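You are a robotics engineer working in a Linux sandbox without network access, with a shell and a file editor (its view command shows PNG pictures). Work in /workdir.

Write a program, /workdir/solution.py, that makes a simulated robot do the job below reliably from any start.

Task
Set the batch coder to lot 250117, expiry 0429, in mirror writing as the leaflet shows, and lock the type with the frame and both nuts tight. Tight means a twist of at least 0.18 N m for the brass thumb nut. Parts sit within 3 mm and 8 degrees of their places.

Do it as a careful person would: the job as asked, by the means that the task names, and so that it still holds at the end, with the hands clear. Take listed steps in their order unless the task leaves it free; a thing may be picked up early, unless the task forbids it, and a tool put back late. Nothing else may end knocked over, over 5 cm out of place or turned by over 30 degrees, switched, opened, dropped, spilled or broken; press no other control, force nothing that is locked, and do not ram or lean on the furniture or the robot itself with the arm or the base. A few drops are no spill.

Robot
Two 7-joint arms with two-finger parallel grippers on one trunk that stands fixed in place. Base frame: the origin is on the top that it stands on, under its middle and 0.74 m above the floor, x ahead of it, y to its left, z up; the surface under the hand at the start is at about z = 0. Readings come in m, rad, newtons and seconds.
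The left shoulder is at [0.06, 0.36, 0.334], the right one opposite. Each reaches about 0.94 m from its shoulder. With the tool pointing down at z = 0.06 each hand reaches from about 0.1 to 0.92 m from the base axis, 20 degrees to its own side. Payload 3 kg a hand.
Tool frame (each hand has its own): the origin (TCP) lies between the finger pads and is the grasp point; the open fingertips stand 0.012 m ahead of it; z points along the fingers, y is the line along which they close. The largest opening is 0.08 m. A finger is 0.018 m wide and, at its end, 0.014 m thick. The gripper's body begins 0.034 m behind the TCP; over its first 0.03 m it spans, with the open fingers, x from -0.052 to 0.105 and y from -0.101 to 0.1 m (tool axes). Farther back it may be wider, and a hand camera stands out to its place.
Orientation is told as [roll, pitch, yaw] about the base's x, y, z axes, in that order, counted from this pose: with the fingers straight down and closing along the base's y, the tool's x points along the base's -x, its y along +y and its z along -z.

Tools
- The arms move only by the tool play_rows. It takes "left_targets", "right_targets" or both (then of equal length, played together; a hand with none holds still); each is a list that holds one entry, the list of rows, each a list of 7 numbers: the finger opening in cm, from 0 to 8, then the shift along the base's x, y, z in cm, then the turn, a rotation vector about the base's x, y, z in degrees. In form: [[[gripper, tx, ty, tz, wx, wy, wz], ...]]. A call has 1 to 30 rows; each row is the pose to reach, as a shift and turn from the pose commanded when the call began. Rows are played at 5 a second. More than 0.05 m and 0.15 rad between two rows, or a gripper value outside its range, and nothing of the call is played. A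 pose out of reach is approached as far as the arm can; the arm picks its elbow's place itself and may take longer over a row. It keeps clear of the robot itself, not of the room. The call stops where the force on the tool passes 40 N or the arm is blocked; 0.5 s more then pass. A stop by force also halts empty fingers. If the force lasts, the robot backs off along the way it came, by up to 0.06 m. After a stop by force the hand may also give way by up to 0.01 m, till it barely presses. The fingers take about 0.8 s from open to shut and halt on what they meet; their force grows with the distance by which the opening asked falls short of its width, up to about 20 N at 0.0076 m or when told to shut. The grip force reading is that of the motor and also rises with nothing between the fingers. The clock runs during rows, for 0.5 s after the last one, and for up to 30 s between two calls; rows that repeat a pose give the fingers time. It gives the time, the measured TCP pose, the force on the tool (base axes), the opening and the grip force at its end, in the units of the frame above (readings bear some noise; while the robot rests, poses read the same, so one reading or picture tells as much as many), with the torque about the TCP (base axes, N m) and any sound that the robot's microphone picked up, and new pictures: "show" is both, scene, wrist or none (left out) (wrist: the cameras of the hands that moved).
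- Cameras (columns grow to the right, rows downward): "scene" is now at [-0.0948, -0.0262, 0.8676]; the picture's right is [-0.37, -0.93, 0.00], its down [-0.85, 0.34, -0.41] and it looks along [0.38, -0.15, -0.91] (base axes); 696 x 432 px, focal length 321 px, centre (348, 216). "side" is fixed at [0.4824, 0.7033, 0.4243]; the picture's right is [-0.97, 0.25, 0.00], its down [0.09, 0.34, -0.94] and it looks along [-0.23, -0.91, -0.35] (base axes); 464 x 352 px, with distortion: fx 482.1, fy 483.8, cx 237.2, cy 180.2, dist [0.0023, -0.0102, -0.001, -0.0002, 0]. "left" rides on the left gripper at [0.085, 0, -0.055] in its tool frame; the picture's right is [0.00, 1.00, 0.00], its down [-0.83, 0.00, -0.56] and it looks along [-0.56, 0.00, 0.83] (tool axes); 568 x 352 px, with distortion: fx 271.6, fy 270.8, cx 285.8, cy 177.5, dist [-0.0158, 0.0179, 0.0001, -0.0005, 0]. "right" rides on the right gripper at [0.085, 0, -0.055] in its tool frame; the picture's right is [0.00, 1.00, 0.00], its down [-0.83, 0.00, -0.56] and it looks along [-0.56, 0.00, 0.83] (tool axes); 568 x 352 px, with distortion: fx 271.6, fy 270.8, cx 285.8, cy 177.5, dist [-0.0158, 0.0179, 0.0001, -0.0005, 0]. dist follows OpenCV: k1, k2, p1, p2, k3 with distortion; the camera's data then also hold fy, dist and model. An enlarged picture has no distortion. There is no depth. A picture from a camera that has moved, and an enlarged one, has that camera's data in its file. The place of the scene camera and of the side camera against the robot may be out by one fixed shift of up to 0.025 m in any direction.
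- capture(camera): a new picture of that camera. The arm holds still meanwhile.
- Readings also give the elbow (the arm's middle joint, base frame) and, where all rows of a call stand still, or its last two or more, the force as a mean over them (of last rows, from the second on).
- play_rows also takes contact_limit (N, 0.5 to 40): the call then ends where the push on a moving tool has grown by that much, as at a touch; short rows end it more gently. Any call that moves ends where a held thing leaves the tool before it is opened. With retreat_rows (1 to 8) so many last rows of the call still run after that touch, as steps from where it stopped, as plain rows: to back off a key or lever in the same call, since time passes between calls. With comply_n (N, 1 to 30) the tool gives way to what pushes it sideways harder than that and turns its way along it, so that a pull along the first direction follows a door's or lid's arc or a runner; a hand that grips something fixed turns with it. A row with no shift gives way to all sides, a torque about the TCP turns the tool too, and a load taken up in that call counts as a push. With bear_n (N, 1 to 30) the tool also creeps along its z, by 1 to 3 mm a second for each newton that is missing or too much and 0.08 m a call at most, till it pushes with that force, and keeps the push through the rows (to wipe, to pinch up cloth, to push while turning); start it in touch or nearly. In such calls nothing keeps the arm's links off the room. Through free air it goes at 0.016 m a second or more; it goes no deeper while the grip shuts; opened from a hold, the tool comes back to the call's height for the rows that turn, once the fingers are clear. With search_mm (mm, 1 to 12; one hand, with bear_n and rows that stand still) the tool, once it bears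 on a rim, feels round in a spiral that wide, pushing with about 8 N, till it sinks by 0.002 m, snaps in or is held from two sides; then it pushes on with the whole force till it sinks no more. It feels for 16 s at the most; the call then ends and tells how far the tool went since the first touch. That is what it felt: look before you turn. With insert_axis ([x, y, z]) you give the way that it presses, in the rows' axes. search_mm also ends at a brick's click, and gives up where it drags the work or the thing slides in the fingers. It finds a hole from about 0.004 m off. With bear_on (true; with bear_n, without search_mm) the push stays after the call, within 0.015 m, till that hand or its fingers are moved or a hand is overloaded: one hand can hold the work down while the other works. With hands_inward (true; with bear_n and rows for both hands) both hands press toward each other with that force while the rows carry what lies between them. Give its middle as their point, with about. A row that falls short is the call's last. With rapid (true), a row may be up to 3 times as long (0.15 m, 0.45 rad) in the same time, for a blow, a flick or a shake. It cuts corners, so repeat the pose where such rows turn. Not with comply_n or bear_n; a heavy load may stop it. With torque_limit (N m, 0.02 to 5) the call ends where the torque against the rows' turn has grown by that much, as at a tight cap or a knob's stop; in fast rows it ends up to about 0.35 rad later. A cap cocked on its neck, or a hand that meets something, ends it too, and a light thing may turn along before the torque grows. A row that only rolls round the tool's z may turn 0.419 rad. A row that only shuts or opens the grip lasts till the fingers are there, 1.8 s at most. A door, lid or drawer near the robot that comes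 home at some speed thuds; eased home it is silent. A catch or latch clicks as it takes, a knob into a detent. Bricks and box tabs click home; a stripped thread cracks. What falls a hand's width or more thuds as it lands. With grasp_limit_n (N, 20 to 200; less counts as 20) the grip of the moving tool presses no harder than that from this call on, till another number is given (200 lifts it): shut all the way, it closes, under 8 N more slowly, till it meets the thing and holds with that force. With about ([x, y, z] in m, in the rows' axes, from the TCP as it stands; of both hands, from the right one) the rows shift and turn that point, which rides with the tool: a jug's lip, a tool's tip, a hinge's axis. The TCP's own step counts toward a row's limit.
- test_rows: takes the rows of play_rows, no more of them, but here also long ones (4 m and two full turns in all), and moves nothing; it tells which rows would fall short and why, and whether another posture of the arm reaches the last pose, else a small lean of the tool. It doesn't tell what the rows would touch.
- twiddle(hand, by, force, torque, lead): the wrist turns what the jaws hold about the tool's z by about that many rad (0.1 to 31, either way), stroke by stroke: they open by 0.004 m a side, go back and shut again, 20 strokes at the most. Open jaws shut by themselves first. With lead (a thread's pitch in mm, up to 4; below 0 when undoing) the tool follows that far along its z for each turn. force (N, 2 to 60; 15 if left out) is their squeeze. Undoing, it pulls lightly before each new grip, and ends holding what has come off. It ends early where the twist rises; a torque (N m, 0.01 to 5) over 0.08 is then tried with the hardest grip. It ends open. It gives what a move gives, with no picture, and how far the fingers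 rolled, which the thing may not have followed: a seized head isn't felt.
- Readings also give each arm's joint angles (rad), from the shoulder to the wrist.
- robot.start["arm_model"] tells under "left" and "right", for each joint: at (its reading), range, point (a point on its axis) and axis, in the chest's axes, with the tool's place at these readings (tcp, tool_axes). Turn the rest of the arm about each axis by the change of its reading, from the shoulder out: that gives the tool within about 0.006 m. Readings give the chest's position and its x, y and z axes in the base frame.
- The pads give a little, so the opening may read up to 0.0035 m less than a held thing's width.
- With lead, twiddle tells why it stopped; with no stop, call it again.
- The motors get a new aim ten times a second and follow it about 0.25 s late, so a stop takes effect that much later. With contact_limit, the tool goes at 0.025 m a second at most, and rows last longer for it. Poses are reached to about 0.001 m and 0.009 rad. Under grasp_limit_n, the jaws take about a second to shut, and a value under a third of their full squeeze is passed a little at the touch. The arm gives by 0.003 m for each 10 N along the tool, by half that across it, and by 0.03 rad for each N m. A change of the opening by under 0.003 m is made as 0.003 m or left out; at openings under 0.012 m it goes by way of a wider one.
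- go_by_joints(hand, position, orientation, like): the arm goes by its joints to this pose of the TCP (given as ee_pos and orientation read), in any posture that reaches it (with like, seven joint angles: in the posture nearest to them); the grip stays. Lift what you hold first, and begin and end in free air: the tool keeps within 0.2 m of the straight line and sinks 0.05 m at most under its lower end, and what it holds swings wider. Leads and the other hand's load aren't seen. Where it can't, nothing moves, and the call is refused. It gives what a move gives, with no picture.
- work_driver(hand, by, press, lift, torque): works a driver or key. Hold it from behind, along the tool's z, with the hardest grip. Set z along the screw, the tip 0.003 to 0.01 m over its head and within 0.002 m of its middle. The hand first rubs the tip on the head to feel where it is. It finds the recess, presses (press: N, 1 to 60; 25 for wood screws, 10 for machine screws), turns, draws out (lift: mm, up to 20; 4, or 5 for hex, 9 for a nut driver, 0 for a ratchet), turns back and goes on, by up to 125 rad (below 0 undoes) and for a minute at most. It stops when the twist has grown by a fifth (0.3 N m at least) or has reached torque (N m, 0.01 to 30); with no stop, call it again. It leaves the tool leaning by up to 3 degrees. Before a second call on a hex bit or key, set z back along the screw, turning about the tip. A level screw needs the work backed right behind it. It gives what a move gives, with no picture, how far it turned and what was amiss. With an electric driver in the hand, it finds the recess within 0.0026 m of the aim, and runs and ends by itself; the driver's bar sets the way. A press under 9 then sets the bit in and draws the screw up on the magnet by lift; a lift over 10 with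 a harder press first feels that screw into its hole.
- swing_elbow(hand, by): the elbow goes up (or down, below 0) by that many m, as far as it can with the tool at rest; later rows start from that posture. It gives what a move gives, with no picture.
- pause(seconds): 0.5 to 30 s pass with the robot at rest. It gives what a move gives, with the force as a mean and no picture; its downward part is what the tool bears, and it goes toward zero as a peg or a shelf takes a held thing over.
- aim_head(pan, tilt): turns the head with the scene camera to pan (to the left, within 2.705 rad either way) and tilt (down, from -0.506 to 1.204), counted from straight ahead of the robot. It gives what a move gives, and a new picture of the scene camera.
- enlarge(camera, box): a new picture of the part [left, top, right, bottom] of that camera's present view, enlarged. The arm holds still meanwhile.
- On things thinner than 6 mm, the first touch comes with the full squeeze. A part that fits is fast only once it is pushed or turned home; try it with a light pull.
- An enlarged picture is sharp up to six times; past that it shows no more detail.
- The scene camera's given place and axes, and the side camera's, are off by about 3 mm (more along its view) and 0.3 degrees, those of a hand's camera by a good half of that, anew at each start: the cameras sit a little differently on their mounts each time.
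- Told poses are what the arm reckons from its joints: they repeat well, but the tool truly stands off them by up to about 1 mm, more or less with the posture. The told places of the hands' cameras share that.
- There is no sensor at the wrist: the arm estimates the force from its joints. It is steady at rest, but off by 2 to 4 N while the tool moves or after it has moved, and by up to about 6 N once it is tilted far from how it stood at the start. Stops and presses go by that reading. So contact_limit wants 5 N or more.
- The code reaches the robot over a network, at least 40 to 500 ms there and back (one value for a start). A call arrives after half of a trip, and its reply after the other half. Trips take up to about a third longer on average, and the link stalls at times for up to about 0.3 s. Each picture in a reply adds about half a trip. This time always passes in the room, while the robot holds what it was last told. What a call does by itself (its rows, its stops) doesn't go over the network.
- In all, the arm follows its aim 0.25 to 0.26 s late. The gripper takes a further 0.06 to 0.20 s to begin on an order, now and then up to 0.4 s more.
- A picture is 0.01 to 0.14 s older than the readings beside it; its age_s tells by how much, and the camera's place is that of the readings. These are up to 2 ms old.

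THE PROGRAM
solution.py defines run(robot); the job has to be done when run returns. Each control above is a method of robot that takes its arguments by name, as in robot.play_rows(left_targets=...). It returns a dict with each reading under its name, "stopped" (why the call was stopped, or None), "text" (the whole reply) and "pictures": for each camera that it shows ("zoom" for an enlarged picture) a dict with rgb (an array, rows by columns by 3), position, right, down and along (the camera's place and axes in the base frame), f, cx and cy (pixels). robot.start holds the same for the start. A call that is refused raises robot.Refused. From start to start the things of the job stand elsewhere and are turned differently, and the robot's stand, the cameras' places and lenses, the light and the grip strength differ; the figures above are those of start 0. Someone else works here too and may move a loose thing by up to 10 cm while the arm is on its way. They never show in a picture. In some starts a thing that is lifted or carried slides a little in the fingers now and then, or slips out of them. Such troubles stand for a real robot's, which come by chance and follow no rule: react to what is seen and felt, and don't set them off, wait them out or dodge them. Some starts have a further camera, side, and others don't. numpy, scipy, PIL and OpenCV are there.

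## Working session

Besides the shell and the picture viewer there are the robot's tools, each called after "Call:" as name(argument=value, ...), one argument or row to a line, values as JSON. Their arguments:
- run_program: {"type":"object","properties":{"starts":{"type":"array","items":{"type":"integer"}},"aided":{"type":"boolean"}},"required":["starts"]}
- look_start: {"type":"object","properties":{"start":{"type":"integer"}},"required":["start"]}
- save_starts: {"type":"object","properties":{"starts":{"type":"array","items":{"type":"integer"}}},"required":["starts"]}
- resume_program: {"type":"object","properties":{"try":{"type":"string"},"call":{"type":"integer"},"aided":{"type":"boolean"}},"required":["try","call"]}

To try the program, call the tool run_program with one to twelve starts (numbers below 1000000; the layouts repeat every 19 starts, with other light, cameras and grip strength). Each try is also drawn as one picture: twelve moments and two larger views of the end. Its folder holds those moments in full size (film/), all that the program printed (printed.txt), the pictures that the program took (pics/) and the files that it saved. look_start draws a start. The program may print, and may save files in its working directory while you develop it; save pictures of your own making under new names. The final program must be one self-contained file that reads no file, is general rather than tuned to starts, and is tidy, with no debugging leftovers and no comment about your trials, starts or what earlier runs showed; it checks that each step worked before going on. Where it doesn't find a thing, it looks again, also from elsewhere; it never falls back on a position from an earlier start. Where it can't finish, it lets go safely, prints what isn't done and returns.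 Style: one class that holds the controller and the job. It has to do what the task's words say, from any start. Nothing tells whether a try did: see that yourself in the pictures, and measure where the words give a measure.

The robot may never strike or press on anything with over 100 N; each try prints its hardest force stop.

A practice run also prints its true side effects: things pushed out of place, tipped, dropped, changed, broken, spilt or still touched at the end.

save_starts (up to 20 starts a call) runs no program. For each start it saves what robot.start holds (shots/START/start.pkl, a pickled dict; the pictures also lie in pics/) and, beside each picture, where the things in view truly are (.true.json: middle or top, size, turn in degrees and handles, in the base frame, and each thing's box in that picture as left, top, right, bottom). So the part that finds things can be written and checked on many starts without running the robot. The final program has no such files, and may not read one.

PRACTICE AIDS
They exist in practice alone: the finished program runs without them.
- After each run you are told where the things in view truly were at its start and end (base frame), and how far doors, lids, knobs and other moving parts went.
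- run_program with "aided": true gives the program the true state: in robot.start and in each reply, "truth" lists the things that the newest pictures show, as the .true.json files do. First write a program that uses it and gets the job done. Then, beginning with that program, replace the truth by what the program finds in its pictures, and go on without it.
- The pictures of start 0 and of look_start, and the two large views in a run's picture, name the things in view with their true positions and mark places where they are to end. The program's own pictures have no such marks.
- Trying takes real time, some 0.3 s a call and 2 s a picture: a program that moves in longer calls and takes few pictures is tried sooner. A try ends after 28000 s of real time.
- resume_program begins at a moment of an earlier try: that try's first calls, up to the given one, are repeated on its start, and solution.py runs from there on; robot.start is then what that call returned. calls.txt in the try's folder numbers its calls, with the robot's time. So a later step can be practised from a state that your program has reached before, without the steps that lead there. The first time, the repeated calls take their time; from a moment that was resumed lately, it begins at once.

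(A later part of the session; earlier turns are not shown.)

```bash
cd /workdir && cat src/f_job.py
```

```text
# ---------------------------------------------------------------- the controller and the job

SURVEY = [(430, 170, 280, 25), (340, 230, 270, 38)]  # x, y to the hand's own side, z, pitch
FURTHER_SURVEY = [(330, 60, 230, 36), (500, 100, 240, 30), (470, 380, 260, 30), (320, 400, 250, 40)]
FRAME_SEAT, NUT_SEAT = 6.0, 17.0  # the heights of their tops over the holder, once they are home
TRIES = 6


class BatchCoder:
    """One hand works at a time, and the other waits aside. A step that goes wrong raises RuntimeError."""

    def __init__(self, robot):
        self.robot, self.readings = robot, robot.start
        self.cameras = {}
        for self.hand in SIDES:
            camera = self.cameras[self.hand] = lens_of(robot.start["pictures"][self.hand])
            camera.mount, camera.error, camera.tint = inverse(self.pose()) @ camera.pose, np.eye(4), 0.0
        self.aim, self.opening, self.held = self.pose(), 80.0, None
        self.board = self.leaflet = self.holder = self.frame = None
        self.things, self.fitted = [], []
        self.chance = np.random.default_rng(0)

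    def run(self):
        todo = [("finding the holder and the frame", self.find_bench)]
        todo += [(f"type {k + 1}, a {pocket.figure}", self.set_type, pocket) for k, pocket in enumerate(POCKETS)]
        todo += [("the frame", self.set_frame)]
        todo += [(f"nut {k + 1}", self.set_nut, np.array([x, 0, 0])) for k, x in enumerate((-STUD_X, STUD_X))]
        while todo and self.attempt(*todo[0]):
            todo.pop(0)
        self.attempt("clearing the hands", self.clear_hands)
        print("Not done: " + "; ".join(step[0] for step in todo) if todo else "The coder is set and locked.")

    def attempt(self, name, step, *arguments):
        for count in range(TRIES):
            try:
                if count:
                    self.recover()
                step(*arguments)
                return True
            except (RuntimeError, self.robot.Refused) as trouble:
                print(f"Trouble with {name}: {trouble}")
        return False

    def recover(self):
        """Lay down what is held, and see anew where the loose things are."""
        self.let_go()
        if self.frame:
            self.survey(SURVEY)

    def let_go(self):
        if self.held:
            self.move(at(z=max(0, 92 - self.aim[2, 3])) @ self.aim)
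            self.put_down()
        else:
            self.grip(max(self.opening, min(80, self.width() + 4)))
            self.move(at(z=max(0, 92 - self.aim[2, 3])) @ self.aim)

    def clear_hands(self):
        self.let_go()
        self.park()

    # ------------------------------------------------------------ moving

    def pose(self):
        pose = at(*np.multiply(self.readings[f"{self.hand}_ee_pos"], 1000))
        pose[:3, :3] = Rotation.from_euler("xyz", self.readings[f"{self.hand}_orientation"]).as_matrix()
        return pose @ FINGERS_DOWN

    def width(self):
        return 1000 * self.readings[f"{self.hand}_width"]

    def play(self, poses, **options):
        """Play rows through the poses. Gives why they were stopped, or None."""
        for first in range(0, len(poses), 20):
            rows = as_rows(self.aim, poses[first:first + 20], self.opening)
            self.readings = self.robot.play_rows(**{f"{self.hand}_targets": [rows]}, **options)
            stopped = self.readings["stopped"]
            self.aim = self.pose() if stopped or "bear_n" in options else poses[first + len(rows) - 1]
            if self.held and self.width() < self.held.width - 3:
                self.held = None
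                raise RuntimeError("it slipped out of the fingers")
            if stopped:
                return stopped
        return None

    def follow(self, poses):
        """Go through free air. The readings scatter about the pose commanded, so they only mend its reckoning."""
        stopped = self.play(poses)
        miss = six(inverse(self.aim) @ self.pose())
        if stopped or length(miss[:3]) > 6 or length(miss[3:]) > 4:
            self.aim = self.pose()
            raise RuntimeError(stopped or "the arm fell short")
        self.aim = self.aim @ from_six(0.3 * miss)

    def move(self, pose):
        self.follow(steps(self.aim, pose))

    def feel(self, pose, limit=9):
        """Move slowly till something is touched. Gives how far from the pose the hand ends."""
        self.play(steps(self.aim, pose, stride=5), contact_limit=limit)
        return length(place(pose) - place(self.pose()))

    def grip(self, opening):
        self.opening = opening
        self.play([self.aim], grasp_limit_n=50)

    def way_to(self, pose, start=None):
        solids = PALM + fingers(self.opening or self.width())
        if self.held:
            solids += posed(self.held.pose, self.held.thing.part.boxes)
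        return route(self.hand, self.aim if start is None else start, pose, solids, self.obstacles())

    def travel(self, pose):
        self.follow(self.way_to(pose))

    def can_reach(self, *poses):
        ways = [self.way_to(end, start) for start, end in zip((self.aim, *poses), poses)]
        stride = sum(map(len, ways)) // 24 + 1
        rows = as_rows(self.aim, [pose for way in ways for pose in way[::-stride][::-1]], self.opening)
        try:
            return "fall short" not in self.robot.test_rows(**{f"{self.hand}_targets": [rows]})["text"]
        except self.robot.Refused:
            return False

    def park(self):
        self.travel(hand_pose((450, 310 * SIDES[self.hand], 510)))

    def use(self, hand):
        """Let a hand take over, and undo what twist its upper arm has gathered."""
        if hand != self.hand:
            self.park()
            self.hand, self.opening = hand, 80.0
            self.aim, self.opening = self.pose(), min(80.0, self.width())
        if abs(self.readings[f"{hand}_joint angles"][2]) > 1.0:
            rest = hand_pose((420, 300 * SIDES[hand], 380))
            self.travel(rest)
            like = np.radians([-SIDES[hand] * azimuth(hand, rest), -15, 0, 120, 0, 75, twist(hand, rest)])
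            self.readings = self.robot.go_by_joints(
                hand=hand, position=(place(rest) / 1000).tolist(), orientation=[0, 0, 0], like=like.tolist())
            self.aim = self.pose()

    # ------------------------------------------------------------ what stands where

    def fitted_boxes(self, *parts):
        return [solid for part, pose in self.fitted if part in parts for solid in posed(self.holder @ pose, part.boxes)]

    def loose_boxes(self, grow=0.0, but=None):
        return [solid for thing in self.things if thing is not but for solid in posed(thing.pose, thing.part.boxes, grow)]

    def frame_boxes(self):
        """The frame while it lies loose."""
        return [] if self.frame.pose is None else posed(self.frame.pose, FRAME.boxes)

    def obstacles(self, but=None):
        if not self.frame:
            return ROOM
        return (ROOM + posed(self.board, [BOARD, *RAILS, *TRAYS.boxes]) + posed(self.leaflet, LEAFLET.boxes, 2)
                + posed(self.holder, HOLDER.boxes) + self.fitted_boxes(TYPE, FRAME, NUT) + self.loose_boxes(but=but)
                + (self.frame_boxes() if but is not self.frame else []))

    def supports(self):
        solids = posed(self.holder, HOLDER.boxes[:1]) + self.fitted_boxes(FRAME) + self.frame_boxes()
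        return sorted(solids + posed(self.board, [BOARD]) + [TABLE], key=top_of, reverse=True)

    def warm_fixtures(self):
        """What has the colour of the loose things without being one."""
        return (posed(self.board, TRAYS.boxes, 2) + posed(self.leaflet, LEAFLET.boxes, 1)
                + posed(self.holder, STUDS, 2) + posed(np.eye(4), self.fitted_boxes(TYPE, NUT), 2))

    # ------------------------------------------------------------ looking

    def look(self, points=None):
        """A picture from the working hand: all that its camera sees, or enlarged round some points."""
        camera = self.cameras[self.hand]
        centre = half = camera.size / 2
        if points is not None:
            camera.pose = self.pose() @ camera.mount @ camera.error
            pixels = project(camera, points)
            half = half * np.clip((np.ptp(pixels, axis=0) / camera.size).max(), 1 / 6, 1)
            centre = np.clip((pixels.min(0) + pixels.max(0)) / 2, half, camera.size - half)
        window = np.rint(np.r_[centre - half, centre + half]).astype(int).tolist()
        picture = self.robot.enlarge(camera=self.hand, box=window)["pictures"]["zoom"]
        view = lens_of(picture)
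        view.hand_pose, view.told, view.pose = view.pose @ inverse(camera.mount), view.pose, view.pose @ camera.error
        view.smooth = cv2.GaussianBlur(np.float32(picture["rgb"]), (0, 0), 0.7)
        view.blockers, view.tint = posed(view.hand_pose, fingers(self.width()), 1.0), camera.tint
        return view

    def stops(self, stops):
        """Take each hand in turn to the stops on its side, the working hand first."""
        for hand in sorted(SIDES, key=lambda hand: hand != self.hand):
            self.use(hand)
            self.opening = 80.0
            for x, y, z, pitch in stops:
                self.travel(hand_pose((x, y * SIDES[hand], z), pitch=pitch))
                yield hand

    def find_bench(self):
        self.frame, views = None, []
        for hand in SIDES:
            self.use(hand)
        for hand in self.stops(SURVEY):
            views.append((self.cameras[hand], self.look()))
            self.cameras[hand].tint = np.median(chroma(views[-1][1]))
        self.locate_holder([view for _, view in views])
        for hand in sorted(SIDES, key=lambda hand: hand != self.hand):
            self.calibrate(hand)
        for camera, view in views:
            view.pose = view.told @ camera.error
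        views = [view for _, view in views]
        self.board, share = locate(views, TRAYS, at(320, 0, BOARD_HIGH + RIM_HIGH), range(-8, 9), (120, 200),
                                   [5, 5, 0.3, 0.1, 0.1, 2])
        if share < 0.3:
            raise RuntimeError("the board is not found")
        self.leaflet = locate_leaflet(views, self.board)
        self.locate_frame(views)
        self.survey(SURVEY)

    def locate_holder(self, views):
        pose, share = locate(views, HOLDER, at(320, 0, BOARD_HIGH + HOLDER_HIGH), range(0, 180, 3), (200, 300),
                             [5, 5, 1, 0.5, 0.5, 3], (0, 180))
        if share < 0.3:
            raise RuntimeError("the holder is not found")
        self.holder = level(pose)

    def locate_frame(self, views):
        pose, share = locate(views, FRAME, at(350, 0, 21), range(0, 180, 3), (220, 350), [5, 5, 1, 0.5, 0.5, 3],
                             (0, 180), posed(self.holder, HOLDER.boxes))
        if share < 0.4:
            raise RuntimeError("the frame is not found")
        self.frame = Record(part=FRAME, stance="frame", pose=pose, ground=BOARD_HIGH, figure=None, looks=0)

    def calibrate(self, hand):
        """Find how a camera truly sits on its hand, from the holder as seen from three sides."""
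        self.use(hand)
        camera, sightings = self.cameras[hand], []
        for yaw in (0, -90, -180):
            self.travel(hand_pose(place(self.holder) + 100 * Z, SIDES[hand] * yaw) @ at(x=10))
            view = self.look(carry(self.holder, corners(HOLDER.boxes[0]) * [1, 1, 0]))
            pose, share = fit([view], HOLDER, self.holder, [5, 5, 5, 2, 2, 2], (5, 4, 3, 2, 1, 0.6, 0.4),
                              posed(self.holder, STUDS, 1))
            if share < 0.4:
                raise RuntimeError("the holder is not where it was")
            sightings.append((view.told, inverse(view.pose) @ pose))

        def holder(numbers):
            return at(*place(self.holder)[:2] + numbers[6:8], BOARD_HIGH + HOLDER_HIGH) @ turn(
                Z, heading(self.holder[:3, 0]) + numbers[8])

        def misses(numbers):
            return np.concatenate([numbers[:6] / [2, 2, 2, 0.2, 0.2, 0.2]] + [
                six(inverse(holder(numbers)) @ told @ from_six(numbers) @ seen) / [0.3, 0.3, 0.3, 0.15, 0.15, 0.1]
                for told, seen in sightings])

        best = least_squares(misses, np.zeros(9))
        if np.abs(best.fun).max() > 12:
            raise RuntimeError("the views of the holder disagree")
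        camera.error, self.holder = from_six(best.x), holder(best.x)

    def survey(self, stops):
        for _ in self.stops(stops):
            self.scan()

    def scan(self):
        """Bring the list of loose things up to date with what the camera shows from where it stands."""
        view, tried = self.look(), []
        tall = posed(self.holder, HOLDER.boxes) + self.frame_boxes()
        self.things = [thing for thing in self.things if not has_gone(view, thing, tall)]
        while len(tried) < 25:
            spots = [spot for spot in warm_spots(view, self.warm_fixtures() + self.loose_boxes(4))
                     if unit(place(view.pose) - spot)[2] > 0.72 and in_picture(view, project(view, spot), 14)
                     and abs(spot[1]) < 570 and all(length(spot - other) > 8 for other in tried)]
            if not spots:
                break
            tried.append(spots[0])
            self.identify(spots[0])

    def identify(self, point):
        """Look closely at a place, and note what stands there in place of what was thought to."""
        near = [thing for thing in self.things if length((middle(thing.part, thing.pose) - point)[:2]) < 10]
        self.things = [thing for thing in self.things if all(thing is not other for other in near)]
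        view = self.look(point + 24 * np.vstack([np.eye(3), -np.eye(3)]))
        thing = recognise(view, point, self.supports(), self.warm_fixtures() + self.loose_boxes(1))
        if thing:
            centre = middle(thing.part, thing.pose)
            self.things = [other for other in self.things if length(middle(other.part, other.pose) - centre) > 11]
            self.things.append(thing)
        return thing

    def find(self, part, figure=None):
        """The loose thing to go for: one that is known to be right, else a type that has not been read."""
        for stops in ([], SURVEY, FURTHER_SURVEY):
            if stops:
                self.survey(stops)
            options = [thing for thing in self.things if thing.part is part and (
                thing.figure == figure or thing.figure is None and (thing.stance != "upright" or thing.looks < 2))]
            if options:
                return min(options, key=lambda thing: (thing.figure != figure, thing.stance != "upright", -thing.score))
        raise RuntimeError("none is to be seen")

    def inspect(self, thing, grasp):
        """Look at a thing from close by. Gives what is there now, or None."""
        centre = middle(thing.part, thing.pose)
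        yaw = heading(-thing.pose[:3, 2]) if "side" in thing.stance else yaw_of(grasp.pose)
        poses = [hand_pose(centre + back * Z, yaw + off) for back in (70, 110) for off in (0, 45, -45, 90, -90, 180)]
        for pose in poses:
            if (effort(self.hand, pose) <= effort(self.hand, grasp.pose) + 1
                    and has_room(pose, grasp.opening, 0, self.obstacles(), 5) and self.can_reach(pose)):
                break
        else:
            raise RuntimeError("there is no room to look at it")
        self.opening = grasp.opening
        self.travel(pose)
        if thing is self.frame:
            return self.inspect_frame()
        seen = self.identify(centre)
        self.scan()
        if seen and seen.stance == thing.stance:
            seen.looks = thing.looks + 1
            seen.figure = seen.figure or (thing.figure if "side" in seen.stance else None)
        return seen

    def inspect_frame(self):
        view = self.look()
        pose, share = fit([view], FRAME, self.frame.pose, [4, 4, 1, 1, 1, 2], (5, 3, 2, 1, 0.6),
                          posed(self.holder, HOLDER.boxes) + self.loose_boxes(1))
        if share < 0.5:
            self.locate_frame([self.look() for _ in self.stops(SURVEY)])
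            return None
        self.frame.pose = pose
        self.scan()
        return self.frame

    def look_at_work(self, points):
        """Measure where the holder stands, and how the held thing sits in the fingers."""
        part, types = self.held.thing.part, self.fitted_boxes(TYPE)
        own = [corners(solid) for solid in posed(self.pose() @ self.held.pose, part.boxes, 4)]
        view = self.look(np.vstack([carry(self.holder, points), *own]))
        pose, share = refit_held(view, part, view.hand_pose @ self.held.pose, types)
        if share < 0.3:
            raise RuntimeError("it does not show in the fingers as it should")
        self.held.pose = inverse(view.hand_pose) @ pose
        self.refit_holder(view, posed(pose, part.boxes, 1.5))

    def refit_holder(self, view, blockers=()):
        blockers = [*blockers, *posed(self.holder, STUDS, 1), *posed(np.eye(4), self.fitted_boxes(TYPE, NUT), 1)]
        covered = self.fitted_boxes(FRAME)
        part, seat = (FRAME, at(z=FRAME_SEAT)) if covered else (HOLDER, at())
        pose, share = fit([view], part, self.holder @ seat, [2, 2, 0.5, 0.2, 0.2, 0.7], (3, 2, 1.2, 0.7, 0.5), blockers)
        if share < 0.3:
            raise RuntimeError("the holder is not where it was")
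        self.holder = level(pose) @ inverse(seat)

    # ------------------------------------------------------------ picking up and putting down

    def choose_grasp(self, thing, goals, hands):
        for grasp in itertools.islice(ranked_grasps(thing, goals, self.obstacles(but=thing), hands), 40):
            self.use(grasp.hand)
            onward = [at(z=30) @ grasp.goal @ inverse(grasp.held)] if grasp.use == "fit" else []
            if self.can_reach(grasp.pose, *onward):
                return grasp
        raise RuntimeError("there is no room to take hold of it")

    def take(self, part, figure, seats):
        """Pick up a thing so that it can be fitted, after standing it up or moving it if need be.

        seats are the poses on the holder that it may have. Gives the one to go for.
        """
        for _ in range(10):
            goals = [self.holder @ seat for seat in seats]
            thing = self.frame if part is FRAME else self.find(part, figure)
            seen = self.inspect(thing, self.choose_grasp(thing, goals, list(SIDES)))
            if not seen or seen.part is not part or length(middle(part, seen.pose) - middle(part, thing.pose)) > 25:
                continue
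            if seen.figure != figure and (seen.figure or seen.stance == "upright"):
                continue
            grasp = self.choose_grasp(seen, goals, list(SIDES))
            self.pick(seen, grasp)
            if grasp.use == "fit":
                return inverse(self.holder) @ grasp.goal
            self.put_down(goals, grasp.use == "tilt")
        raise RuntimeError("it could not be brought into a good hold")

    def pick(self, thing, grasp):
        self.opening = grasp.opening
        self.travel(at(z=35) @ grasp.pose)
        if self.feel(grasp.pose) > 2.5:
            raise RuntimeError("the fingers met something on the way down")
        self.grip(0)
        if not grasp.width - 3.5 < self.width() < grasp.span + 1:
            self.grip(grasp.opening)
            raise RuntimeError("the fingers did not close on it")
        self.held = Record(thing=thing, pose=grasp.held, width=min(self.width(), grasp.width), opening=grasp.opening)
        self.things = [other for other in self.things if other is not thing]
        if thing is self.frame:
            thing.pose = None
        self.move(at(z=35) @ self.aim)

    def put_down(self, goals=(), tilt=False):
        """Set the held thing on a free part of the board; with goals, where it can be taken in a better way."""
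        held, obstacles = self.held, self.obstacles()
        part = held.thing.part
        pitch = upright_pitch(inverse(self.aim) @ turn(Z, yaw_of(self.aim)))
        if tilt:
            pitch = LOWEST_PITCH if held.thing.stance == "on its head" else max(LOWEST_PITCH, upright_pitch(held.pose))
        for pose, thing in itertools.islice(self.landings(pitch, goals, obstacles), 12):
            if self.can_reach(pose):
                break
        else:
            raise RuntimeError("there is no room to put it down")
        self.travel(at(z=20) @ pose)
        if self.feel(at(z=-0.7) @ pose, 7) > 8:
            raise RuntimeError("it met something on the way down")
        self.release(min(80, held.width + 12), 45)
        if part is FRAME:
            self.frame = thing
        else:
            self.things.append(thing)

    def landings(self, pitch, goals, obstacles):
        """The hand's poses in which the held thing would rest on the board, each with the thing as it would stand."""
        part, held = self.held.thing.part, self.held.pose
        raised = [solid for solid in obstacles if top_of(solid) > BOARD_HIGH + 1]
        spots = carry(self.board, lattice(120, 300, 15).reshape(-1, 3))
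        room = np.min([distance(spots, solid) for solid in raised], 0)
        cost = length(spots - [330, 200 * SIDES[self.hand], 0]) / 100 - np.minimum(room, 50) / 10
        for spot in spots[np.argsort(cost)][:150:3]:
            for yaw in sorted(range(0, 360, 30), key=lambda yaw: abs(twist(self.hand, hand_pose(spot, yaw)) + 45)):
                landed = resting(part, hand_pose(spot, yaw, pitch) @ held, spot, BOARD_HIGH)
                pose, flat = landed @ inverse(held), resting(part, settled(landed), spot, BOARD_HIGH)
                if (effort(self.hand, pose) > 1.5 or clearance(posed(landed, part.boxes), raised) < 8
                        or not has_room(pose, self.held.width + 12, BOARD_HIGH, obstacles, 2)):
                    continue
                thing = Record(**{**vars(self.held.thing), "pose": flat, "stance": stance_of(part, flat),
                                  "ground": BOARD_HIGH, "looks": 0})
                if not goals or next(ranked_grasps(thing, goals, obstacles, [self.hand]), Record(cost=9)).cost < 1.5:
                    yield pose, thing

    def release(self, opening, rise):
        self.held = None
        self.grip(opening)
        self.move(at(z=rise) @ self.aim)

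    # ------------------------------------------------------------ fitting

    def hand_for(self, pose):
        """The hand's pose that gives the held thing this pose on the holder."""
        return self.holder @ pose @ inverse(self.held.pose)

    def height_over(self, seat):
        return (inverse(self.holder @ seat) @ self.pose() @ self.held.pose)[2, 3]

    def bring(self, seat, high, low, points):
        """Bring the held thing over its seat, and look at it from two heights."""
        self.travel(self.hand_for(at(z=high) @ seat))
        self.look_at_work(corners(HOLDER.boxes[0]) * [1, 1, 0])
        self.move(self.hand_for(at(z=low + 12) @ seat))
        if self.feel(self.hand_for(at(z=low) @ seat)) > 3:
            raise RuntimeError("it met something over the holder")
        self.look_at_work(points)

    def set_type(self, pocket):
        seats = [pocket.pose @ turn(Z, flip) for flip in ((0, 180) if pocket.figure == "0" else (0,))]
        seat = self.take(TYPE, pocket.figure, seats)
        around = carry(pocket.pose, corners(box((-25, 25), (-20, 20), (POCKET_DEEP, POCKET_DEEP))))
        self.bring(seat, 45, 13, around)
        for count in range(4):
            self.move(self.hand_for(at(*self.chance.normal(0, 0.3 * count, 2), POCKET_DEEP + 1.5) @ seat))
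            self.play([self.aim] * 3, bear_n=8, search_mm=3, insert_axis=[0, 0, -1])
            if self.height_over(seat) < 1.5:
                break
            self.move(at(z=14 - self.height_over(seat)) @ self.aim)
            self.look_at_work(around)
        else:
            raise RuntimeError("it does not go into its pocket")
        self.release(self.width() + 3.5, 30)
        view = self.look(carry(self.holder @ seat, corners(box((-14, 14), (-14, 14), (15, 30)))))
        figure, match, pose = read_figure(view, self.holder @ seat, 2.0)
        if match < 0.55 or figure != pocket.figure or figure != "0" and pose[:3, 1] @ self.holder[:3, 1] < 0:
            raise RuntimeError("its figure does not show in the pocket")
        self.fitted.append((TYPE, pocket.pose))

    def set_frame(self):
        seat = self.take(FRAME, None, [at(z=FRAME_SEAT)])
        around = corners(HOLDER.boxes[0]) * [1, 1, 0]
        on_studs = STUD_HIGH + FRAME_THICK - FRAME_SEAT
        self.bring(seat, 60, on_studs + 5, around)
        for count in range(8):
            if self.feel(self.hand_for(seat), 6) > 5:
                self.wiggle(0.8 + 0.2 * count)
                self.feel(at(z=-self.height_over(seat)) @ self.aim, 8)
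            if self.height_over(seat) < 2:
                break
            self.move(at(z=on_studs + 5 - self.height_over(seat)) @ self.aim)
            self.look_at_work(around)
        else:
            raise RuntimeError("it does not go over the studs")
        self.release(FRAME_WIDE + 8, 70)
        pose, share = fit([self.look()], FRAME, self.holder @ seat, [2, 2, 3, 2, 2, 1],
                          blockers=self.fitted_boxes(TYPE) + posed(self.holder, STUDS, 1))
        if share < 0.4 or np.abs(six(inverse(self.holder @ seat) @ pose)).max() > 2.5:
            raise RuntimeError("it does not lie flat on the holder")
        self.fitted.append((FRAME, seat))

    def wiggle(self, reach):
        """Press lightly and circle, so that the frame's holes find the studs."""
        pressed = at(z=-1.6) @ self.aim
        angles = np.linspace(0, 6 * np.pi, 18)
        circle = [at(radius * np.cos(angle), radius * np.sin(angle)) @ turned_about(
            place(pressed), turn(Z, 0.5 * np.sin(1.7 * angle)), pressed)
            for angle, radius in zip(angles, reach * np.linspace(0.4, 1.2, 18))]
        self.play([pressed, *circle, pressed])

    def set_nut(self, stud):
        seat = at(*stud + NUT_SEAT * Z)
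        if not any(part is NUT and length(place(pose) - place(seat)) < 1 for part, pose in self.fitted):
            self.start_nut(stud)
            self.fitted.append((NUT, seat))
        self.screw_nut(stud)

    def start_nut(self, stud):
        """Slide a nut over the tip of a stud."""
        self.take(NUT, None, [at(*stud + NUT_SEAT * Z) @ turn(Z, yaw) for yaw in range(0, 360, 30)])
        yaw = min((stroke_yaws(stud)[0] + flip for flip in (0, 180)),
                  key=lambda yaw: effort(self.hand, self.holder @ hand_pose(stud, yaw)))
        self.held.pose = self.held.pose @ turn(Z, -yaw_of(FINGERS_DOWN @ self.held.pose))
        on_tip = at(*stud + (STUD_HIGH + NUT_HIGH) * Z) @ turn(Z, yaw)
        around = stud + corners(box((-30, 30), (-30, 30), (FRAME_SEAT, FRAME_SEAT)))
        self.bring(on_tip, 30, 4, around)
        for count in range(4):
            self.move(self.hand_for(at(*self.chance.normal(0, 0.3 * count, 2), 1.5) @ on_tip))
            self.play([self.aim] * 3, bear_n=6, search_mm=2.5, insert_axis=[0, 0, -1])
            if -8 < self.height_over(on_tip) < -2.5:
                break
            self.move(at(z=5 - self.height_over(on_tip)) @ self.aim)
            self.look_at_work(around)
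        else:
            raise RuntimeError("it does not go onto its stud")
        self.release(33, 0)

    def look_at_nut(self, nut):
        view = self.look(carry(nut, corners(box((-22, 22), (-22, 22), (-14, 2)))))
        pose, share = fit([view], NUT, nut, [1.5, 1.5, 2, 0.2, 0.2, 0.1], (3, 2, 1.2, 0.7, 0.5),
                          alike=self.fitted_boxes(TYPE))
        if share < 0.3:
            raise RuntimeError("the nut does not show on its stud")
        return at(*place(pose)) @ turn(Z, heading(self.holder[:3, 0]))

    def screw_nut(self, stud):
        """Turn a nut down, stroke by stroke, till the twist has twice passed the limit with the nut on the frame."""
        first, last = stroke_yaws(stud)
        nut = self.holder @ at(*stud + (NUT_SEAT + 6) * Z)
        hand, flip = min(itertools.product(SIDES, (0, 180)), key=lambda option: 0.8 * (option[0] != self.hand) + sum(
            effort(option[0], nut @ hand_pose([0, 0, 0], yaw + option[1])) for yaw in (first, last)))
        grasp = hand_pose([0, 0, PAD - 1], first + flip)
        if hand != self.hand or length(six(inverse(nut @ grasp) @ self.aim)) > 10:
            self.use(hand)
            self.opening = 33.0
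            self.travel(at(z=20) @ nut @ grasp)
            nut = self.look_at_nut(nut)
            if self.feel(nut @ grasp) > 2.5:
                raise RuntimeError("the fingers met something beside the nut")
        tight = 0
        for stroke in range(60):
            if stroke % 4 == 0 or tight:
                nut = self.look_at_nut(nut)
            seated = nut[2, 3] - self.holder[2, 3] < NUT_SEAT + 1.2
            if tight >= 2 and seated:
                self.move(at(z=60) @ self.aim)
                return
            self.move(nut @ grasp)
            self.grip(0)
            if abs(self.width() - 2 * NUT_RADIUS) > 3.5:
                self.grip(33)
                raise RuntimeError("the fingers did not close on the nut")
            end = turned_about(place(self.aim), turn(Z, last - first), at(z=-0.3) @ self.aim)
            stopped = self.play(steps(self.aim, end), torque_limit=1.4 * TIGHT)
            tight = tight + 1 if stopped and "torque" in stopped else 0
            self.grip(33)
            nut = at(z=0 if stopped else -0.24) @ nut
            self.move(nut @ grasp)
        raise RuntimeError("the nut does not come tight")


def run(robot):
    BatchCoder(robot).run()
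```

```bash
cd /workdir && cat src/c_fit.py src/d_find.py
```

```text
# ---------------------------------------------------------------- pictures and fitting

def lens_of(picture):
    """The pose, focal lengths and centre of the camera that took a picture."""
    pose = at(*np.multiply(picture["position"], 1000))
    pose[:3, :3] = Rotation.from_matrix(np.transpose([picture[key] for key in ("right", "down", "along")])).as_matrix()
    return Record(pose=pose, focal=np.array([picture["f"], picture.get("fy", picture["f"])]),
                  centre=np.array([picture["cx"], picture["cy"]]) - 0.5, size=np.array(picture["rgb"].shape[1::-1]))


def project(view, points):
    local = carry(inverse(view.pose), points)
    return local[..., :2] / np.maximum(local[..., 2:], 1.0) * view.focal + view.centre


def sight(view, pixels):
    """The directions in which a view's pixels look."""
    plane = (np.asarray(pixels, float) - view.centre) / view.focal
    return np.concatenate([plane, np.ones_like(plane[..., :1])], -1) @ view.pose[:3, :3].T


def on_level(view, pixels, height):
    ways = sight(view, pixels)
    return place(view.pose) + ways * (height - view.pose[2, 3]) / np.minimum(ways[..., 2:], -1e-3)


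def in_picture(view, pixels, margin=2):
    return ((pixels > margin) & (pixels < view.size - 1 - margin)).all(-1)


def sample(image, pixels):
    pixels = pixels.astype(np.float32)
    return cv2.remap(image, pixels[..., 0], pixels[..., 1], cv2.INTER_LINEAR, borderMode=cv2.BORDER_REPLICATE)


def visible_edges(view, part, pose, blockers=(), alike=()):
    """The edge points that a view should show, the way across each, and the colour that falls off that way."""
    eye = carry(inverse(pose), place(view.pose))
    point, along, first, second, colour = part.edges.swapaxes(0, 1)
    to_eye = eye - point
    faces = (to_eye * first).sum(1) > 0, (to_eye * second).sum(1) > 0
    across = unit(np.cross(along, to_eye))
    outward = np.where(part.is_rim[:, None], second, first + second)
    across *= np.sign((across * outward).sum(1))[:, None]
    point = point + across * part.rounding
    shown = np.where(part.is_rim, faces[0], faces[0] != faces[1])
    if part.rounding:
        shown &= ~hidden(eye, point + across * (0.45 * part.rounding + 0.3), part.boxes, reach=9)
    point, across = carry(pose, point), across @ pose[:3, :3].T
    shown &= in_picture(view, project(view, point), 4)
    shown[shown] = ~hidden(place(view.pose), point[shown], [*view.blockers, *blockers])
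    shown[shown] = ~hidden(place(view.pose), point[shown], alike, reach=2)
    return point[shown], across[shown], colour[shown]


def find_edges(view, point, across, colour, reach):
    """How far off each edge point the picture's edge lies, how clear it is, and the size of a pixel there."""
    pixel = carry(inverse(view.pose), point)[:, 2] / view.focal[0]
    step = np.maximum(reach / 10, 0.35 * pixel)
    offsets = np.arange(-12, 13) * step[:, None]
    profile = sample(view.smooth, project(view, point[:, None] + offsets[..., None] * across[:, None]))
    profile = np.einsum("nkc,nc->nk", profile, colour)
    fall = profile[:, :-4] + profile[:, 1:-3] - profile[:, 3:-1] - profile[:, 4:]
    best = (fall * (1 - 0.5 * np.linspace(-1, 1, 21) ** 2))[:, 1:-1].argmax(1) + 1
    before, peak, after = (fall[np.arange(len(best)), best + k] for k in (-1, 0, 1))
    between = np.clip(0.5 * (after - before) / np.maximum(2 * peak - before - after, 1e-3), -1, 1)
    return (best - 10 + between) * step, np.clip((peak - 3) / 14, 0, 1), pixel


def fit(views, part, guess, spread, reaches=(2.5, 1.5, 0.8, 0.5, 0.4), blockers=(), alike=()):
    """Move a part till its edges lie on those in the views.

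    spread tells how far the guess may be off along and about the part's own axes. Edges are left out
    where they lie behind a blocker, or before or behind a box that is alike in colour.
    Gives the pose and the share of its edges that were found.
    """
    pose, spread, share = guess, np.array(spread, float), 0.0
    for reach in reaches:
        found = []
        for view in views:
            point, across, colour = visible_edges(view, part, pose, blockers, alike)
            if len(point):
                lever = np.radians(np.cross(point - place(pose), across))
                rates = np.hstack([across @ pose[:3, :3], lever @ pose[:3, :3]])
                found.append((rates, *find_edges(view, point, across, colour, reach)))
        if sum(len(item[0]) for item in found) < 12:
            return guess, 0.0
        rates, offsets, clarity, pixel = (np.concatenate(column) for column in zip(*found))
        gone = six(inverse(guess) @ pose)
        change, scale = np.zeros(6), np.maximum(0.7 * pixel, reach / 5)
        for widen in (4, 2, 1, 1, 1):
            weights = clarity / (1 + ((offsets - rates @ change) / (scale * widen)) ** 2) ** 2 / (1.5 * scale) ** 2
            change = np.linalg.solve(rates.T @ (rates * weights[:, None]) + np.diag(spread ** -2),
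                                     rates.T @ (weights * offsets) - gone / spread ** 2)
        pose = pose @ from_six(change)
        share = np.mean((clarity > 0.2) & (np.abs(offsets - rates @ change) < np.maximum(1.2 * pixel, 0.2)))
    return pose, share


# ---------------------------------------------------------------- finding the large parts

def lattice(half_x, half_y, cell):
    """Points of the plane z = 0, as rows along y and columns along x."""
    x, y = np.meshgrid(*(np.arange(-int(half / cell), int(half / cell) + 1) * cell for half in (half_x, half_y)))
    return np.dstack([x, y, 0 * x])


def search(views, part, plane, yaws, reach, cell=2.5):
    """The poses in a plane, within reach of its origin, where a part's rims best match the views' edges."""
    rims = part.edges[part.is_rim]
    span = int(length(rims[:, 0]).max() / cell) + 2
    points, grain = lattice(reach[0] + span * cell, reach[1] + span * cell, cell), 0
    for view in views:
        pixels = project(view, carry(plane, points))
        flat = cv2.GaussianBlur(sample(view.smooth, pixels), (0, 0), 0.6)
        slopes = ((cv2.Sobel(flat, -1, 1, 0) + 1j * cv2.Sobel(flat, -1, 0, 1)) ** 2).sum(-1)
        grain = grain + slopes / (np.abs(slopes) + 90 ** 2) * in_picture(view, pixels, 4)
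    found = []
    for yaw in yaws:
        spots, ways = np.rint(carry(turn(Z, yaw), rims[:, 0]) / cell).astype(int), carry(turn(Z, yaw), rims[:, 3])
        pattern = np.zeros((2 * span + 1, 2 * span + 1), complex)
        np.add.at(pattern, (spots[:, 1] + span, spots[:, 0] + span), (ways[:, 0] + 1j * ways[:, 1]) ** 2)
        score = sum(cv2.matchTemplate(np.float32(piece(grain)), np.float32(piece(pattern)), cv2.TM_CCORR)
                    for piece in (np.real, np.imag))
        _, best, _, (column, row) = cv2.minMaxLoc(score)
        found.append((best, plane @ at(*points[row + span, column + span]) @ turn(Z, yaw)))
    return [pose for _, pose in sorted(found, key=lambda item: -item[0])]


def locate(views, part, plane, yaws, reach, spread, flips=(0,), blockers=()):
    """Search for a part and fit the best matches. Gives the pose and the share of its edges that were found."""
    guesses = [pose @ turn(Z, flip) for pose in search(views, part, plane, yaws, reach)[:3] for flip in flips]
    fits = [fit(views, part, guess, spread, (6, 4, 3, 2, 1.5), blockers) for guess in guesses]
    return max(fits, key=lambda item: item[1])


def locate_leaflet(views, board):
    """The leaflet stands behind the board: try it at places along it."""
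    fits = [fit(views, LEAFLET, board @ at(LEAFLET_BEHIND, y, -BOARD_HIGH - RIM_HIGH), [4, 6, 0.2, 0.1, 0.3, 1],
                (8, 5, 3, 2)) for y in range(-130, 131, 10)]
    return max(fits, key=lambda item: item[1] * sum(len(visible_edges(view, LEAFLET, item[0])[0]) for view in views))[0]


def refit_held(view, part, guess, alike):
    """Fit a thing that is held along its y; it may have slid or swung between the pads."""
    spread = [2, 0.7, 2, 0.5, 3, 0.1 if part is NUT else 0.5]
    return fit([view], part, guess, spread, (3, 2, 1.2, 0.7, 0.5, 0.4), alike=alike if part is not FRAME else ())


# ---------------------------------------------------------------- finding and reading types and nuts

GLYPH_CELL, PATCH_CELL = 0.25, 0.6
STANCES = {"upright": (TYPE, np.eye(4), 180), "on its wide side": (TYPE, turn(Y, 90), 360),
           "on its narrow side": (TYPE, turn(X, 98), 360), "on its head": (TYPE, turn(X, 180), 180),
           "nut": (NUT, np.eye(4), 1)}


def draw_figure(strokes):
    points = lattice(5.25, 7.5, GLYPH_CELL)
    image = np.zeros(points.shape[:2], np.float32)
    for stroke in strokes:
        spots = np.rint((np.array(stroke) - points[0, 0, :2]) / GLYPH_CELL * 16).astype(np.int32)
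        cv2.polylines(image, [spots], False, 1.0, 8, cv2.LINE_8, 4)
    return cv2.GaussianBlur(image, (0, 0), 2)


FIGURES = {figure: draw_figure(strokes) for figure, strokes in STROKES.items()}


def read_figure(view, pose, slack=0.75):
    """The figure on a type, how well it matches, and the type's pose with y toward the figure's top."""
    face = carry(pose, lattice(5.25 + slack, 7.5 + slack, GLYPH_CELL) + (TYPE_HIGH + 0.6) * Z)
    ink = cv2.GaussianBlur(-sample(view.smooth[..., 0], project(view, face)), (0, 0), 1)
    match, figure, flip = max((cv2.matchTemplate(image, pattern, cv2.TM_CCOEFF_NORMED).max(), figure, flip)
                              for figure, pattern in FIGURES.items()
                              for flip, image in ((0, ink), (180, ink[::-1, ::-1].copy())))
    return figure, match, pose @ turn(Z, flip)


def faces(view, pose):
    """Whether a type's figure shows in a view."""
    top = carry(pose, TYPE_HIGH * Z)
    return unit(place(view.pose) - top) @ pose[:3, 2] > 0.35 and in_picture(view, project(view, top), 8)


def chroma(view):
    return (view.smooth @ WARM) / (view.smooth.sum(-1) + 30)


def warmth(view):
    """From 0 to 1, how far each pixel has the colour of wood or brass, or the glare of brass."""
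    red, green, blue = view.smooth.transpose(2, 0, 1)
    glare = (np.minimum(red, green) > max(225, 1.35 * np.median(green))) & (red > blue + 12)
    return np.clip((chroma(view) - view.tint - 0.07) / 0.08 + 3 * glare, 0, 1).astype(np.float32)


def middle(part, pose):
    return carry(pose, 0.5 * TYPE_HIGH * Z if part is TYPE else -0.5 * NUT_HIGH * Z if part is NUT else 0 * Z)


def lowest(part, pose):
    return min(corners(solid)[:, 2].min() for solid in posed(pose, part.boxes))


def resting(part, pose, point, height):
    """The pose shifted so that the part stands over the point, on a surface of that height."""
    shift = np.subtract(point[:2], middle(part, pose)[:2])
    return at(*shift, height - lowest(part, pose)) @ pose


def stance_of(part, pose):
    if part is not TYPE:
        return "nut" if part is NUT else "frame"
    axis = np.abs(pose[2, :3]).argmax()
    return ("on its wide side", "on its narrow side", "upright" if pose[2, 2] > 0 else "on its head")[axis]


def warm_spots(view, known):
    """The places of warm patches in a wide view that none of the known boxes accounts for."""
    mask = cv2.morphologyEx(np.uint8(warmth(view) > 0.5), cv2.MORPH_CLOSE, np.ones((3, 3)))
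    points = on_level(view, np.stack([columns, rows], -1), 0.0)
    mask[rows, columns] = ~hidden(place(view.pose), points, [*view.blockers, *known])
    _, _, stats, centres = cv2.connectedComponentsWithStats(cv2.morphologyEx(mask, cv2.MORPH_OPEN, np.ones((3, 3))))
    points = on_level(view, centres[1:], BOARD_HIGH + 10)
    areas = stats[1:, cv2.CC_STAT_AREA] * (carry(inverse(view.pose), points)[:, 2] / view.focal[0]) ** 2
    return list(points[(areas > 90) & (areas < 5000)])


def patch_of(view, point, known):
    """A small picture round a point: 1 where it is warm, -1 where it is not, 0 where that tells nothing."""
    points = point + lattice(42, 42, PATCH_CELL) @ view.pose[:3, :3].T
    pixels = project(view, points)
    warm = cv2.morphologyEx(sample(warmth(view), pixels), cv2.MORPH_CLOSE, cv2.getStructuringElement(2, (7, 7)))
    image, eye = (2 * warm - 1) * in_picture(view, pixels, 0), place(view.pose)
    image[hidden(eye, points.reshape(-1, 3), view.blockers).reshape(image.shape)] = 0
    image[hidden(eye, points.reshape(-1, 3), known, reach=2).reshape(image.shape) & (image > 0)] = 0
    return Record(view=view, image=np.float32(image), origin=pixels[0, 0], step=pixels[1, 1] - pixels[0, 0])


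def silhouette(patch, part, pose):
    image = np.zeros_like(patch.image)
    for solid in posed(pose, part.boxes):
        spots = (project(patch.view, corners(solid)) - patch.origin) / patch.step
        cv2.fillConvexPoly(image, cv2.convexHull(np.rint(spots * 16).astype(np.int32)), 1.0, cv2.LINE_8, 4)
    return cv2.erode(image, np.ones((2, 2)))


def overlap(patch, part, pose):
    """From 0 to 1, how well a part's silhouette covers the warm patch that it lies on."""
    inside = silhouette(patch, part, pose) > 0
    near = cv2.dilate(np.uint8(inside), np.ones((15, 15))) > 0
    both = np.maximum(patch.image[inside], 0).sum()
    return both / (np.abs(patch.image[inside]).sum() + np.maximum(patch.image[near & ~inside], 0).sum() + 20)


def footings(view, pixel, above, supports):
    """Where the middle of a thing seen at a pixel may be, and the height of what it then stands on."""
    for solid in supports:
        height = top_of(solid)
        point = on_level(view, pixel, height + above)
        if distance(point - above * Z, solid) < 2:
            yield point, height
            if height < BOARD_HIGH + 1:
                return


def recognise(view, point, supports, known):
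    """Which type or nut a view shows near a point, and how it lies; None if there is none.

    supports are the boxes that it may stand on, the highest first; known are those of all else that is warm.
    """
    patch, shift, found = patch_of(view, point, known), 26, []
    for stance, (part, tilt, period) in STANCES.items():
        matches = []
        for yaw in range(0, period, 10):
            pose = turn(Z, yaw) @ tilt
            pose = at(*point - middle(part, pose)) @ pose
            pattern = silhouette(patch, part, pose)[shift:-shift, shift:-shift]
            _, best, _, spot = cv2.minMaxLoc(cv2.matchTemplate(patch.image, pattern, cv2.TM_CCORR))
            matches.append((best, yaw, pose, project(view, point) + np.subtract(spot, shift) * patch.step))
        matches.sort(key=lambda match: -match[0])
        others = [match for match in matches if abs(wrap((match[1] - matches[0][1]) * 360 / period)) > 50]
        for _, _, pose, pixel in matches[:1] + others[:1]:
            for spot, height in footings(view, pixel, point[2] - lowest(part, pose), supports):
                found.append(examine(patch, part, stance, resting(part, pose, spot, height), height, known))
    best = max(found, key=lambda thing: thing.score, default=None)
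    return best if best and best.score > 0.95 else None


def examine(patch, part, stance, guess, ground, known):
    """Fit one guess at a loose thing, read its figure, and score it."""
    upward = np.abs(guess[2, :3]) > 0.7
    spread = np.r_[np.where(upward, 1.0, 4), np.where(upward, 0.1 if part is NUT else 10, 2)]
    pose, share = fit([patch.view], part, guess, spread, (3, 2, 1.2, 0.8, 0.5), known)
    score, figure = 0.5 * share + overlap(patch, part, pose) - 0.1 * (stance == "on its head"), None
    if part is TYPE and faces(patch.view, pose):
        figure, match, pose = read_figure(patch.view, pose)
        score, figure = score + 0.6 * (match - 0.6), figure if match > 0.7 else None
    return Record(part=part, stance=stance, pose=pose, ground=ground, figure=figure, score=score, looks=0)


def has_gone(view, thing, blockers):
    """Whether a view shows the place of a type or nut, and shows it empty."""
    centre = middle(thing.part, thing.pose)
    points = centre + lattice(6, 6, 3).reshape(-1, 3)
    pixels = project(view, points)
    if not in_picture(view, pixels, 10).all() or hidden(place(view.pose), points, [*view.blockers, *blockers]).any():
        return False
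    return sample(warmth(view), pixels[None]).mean() < 0.15
```

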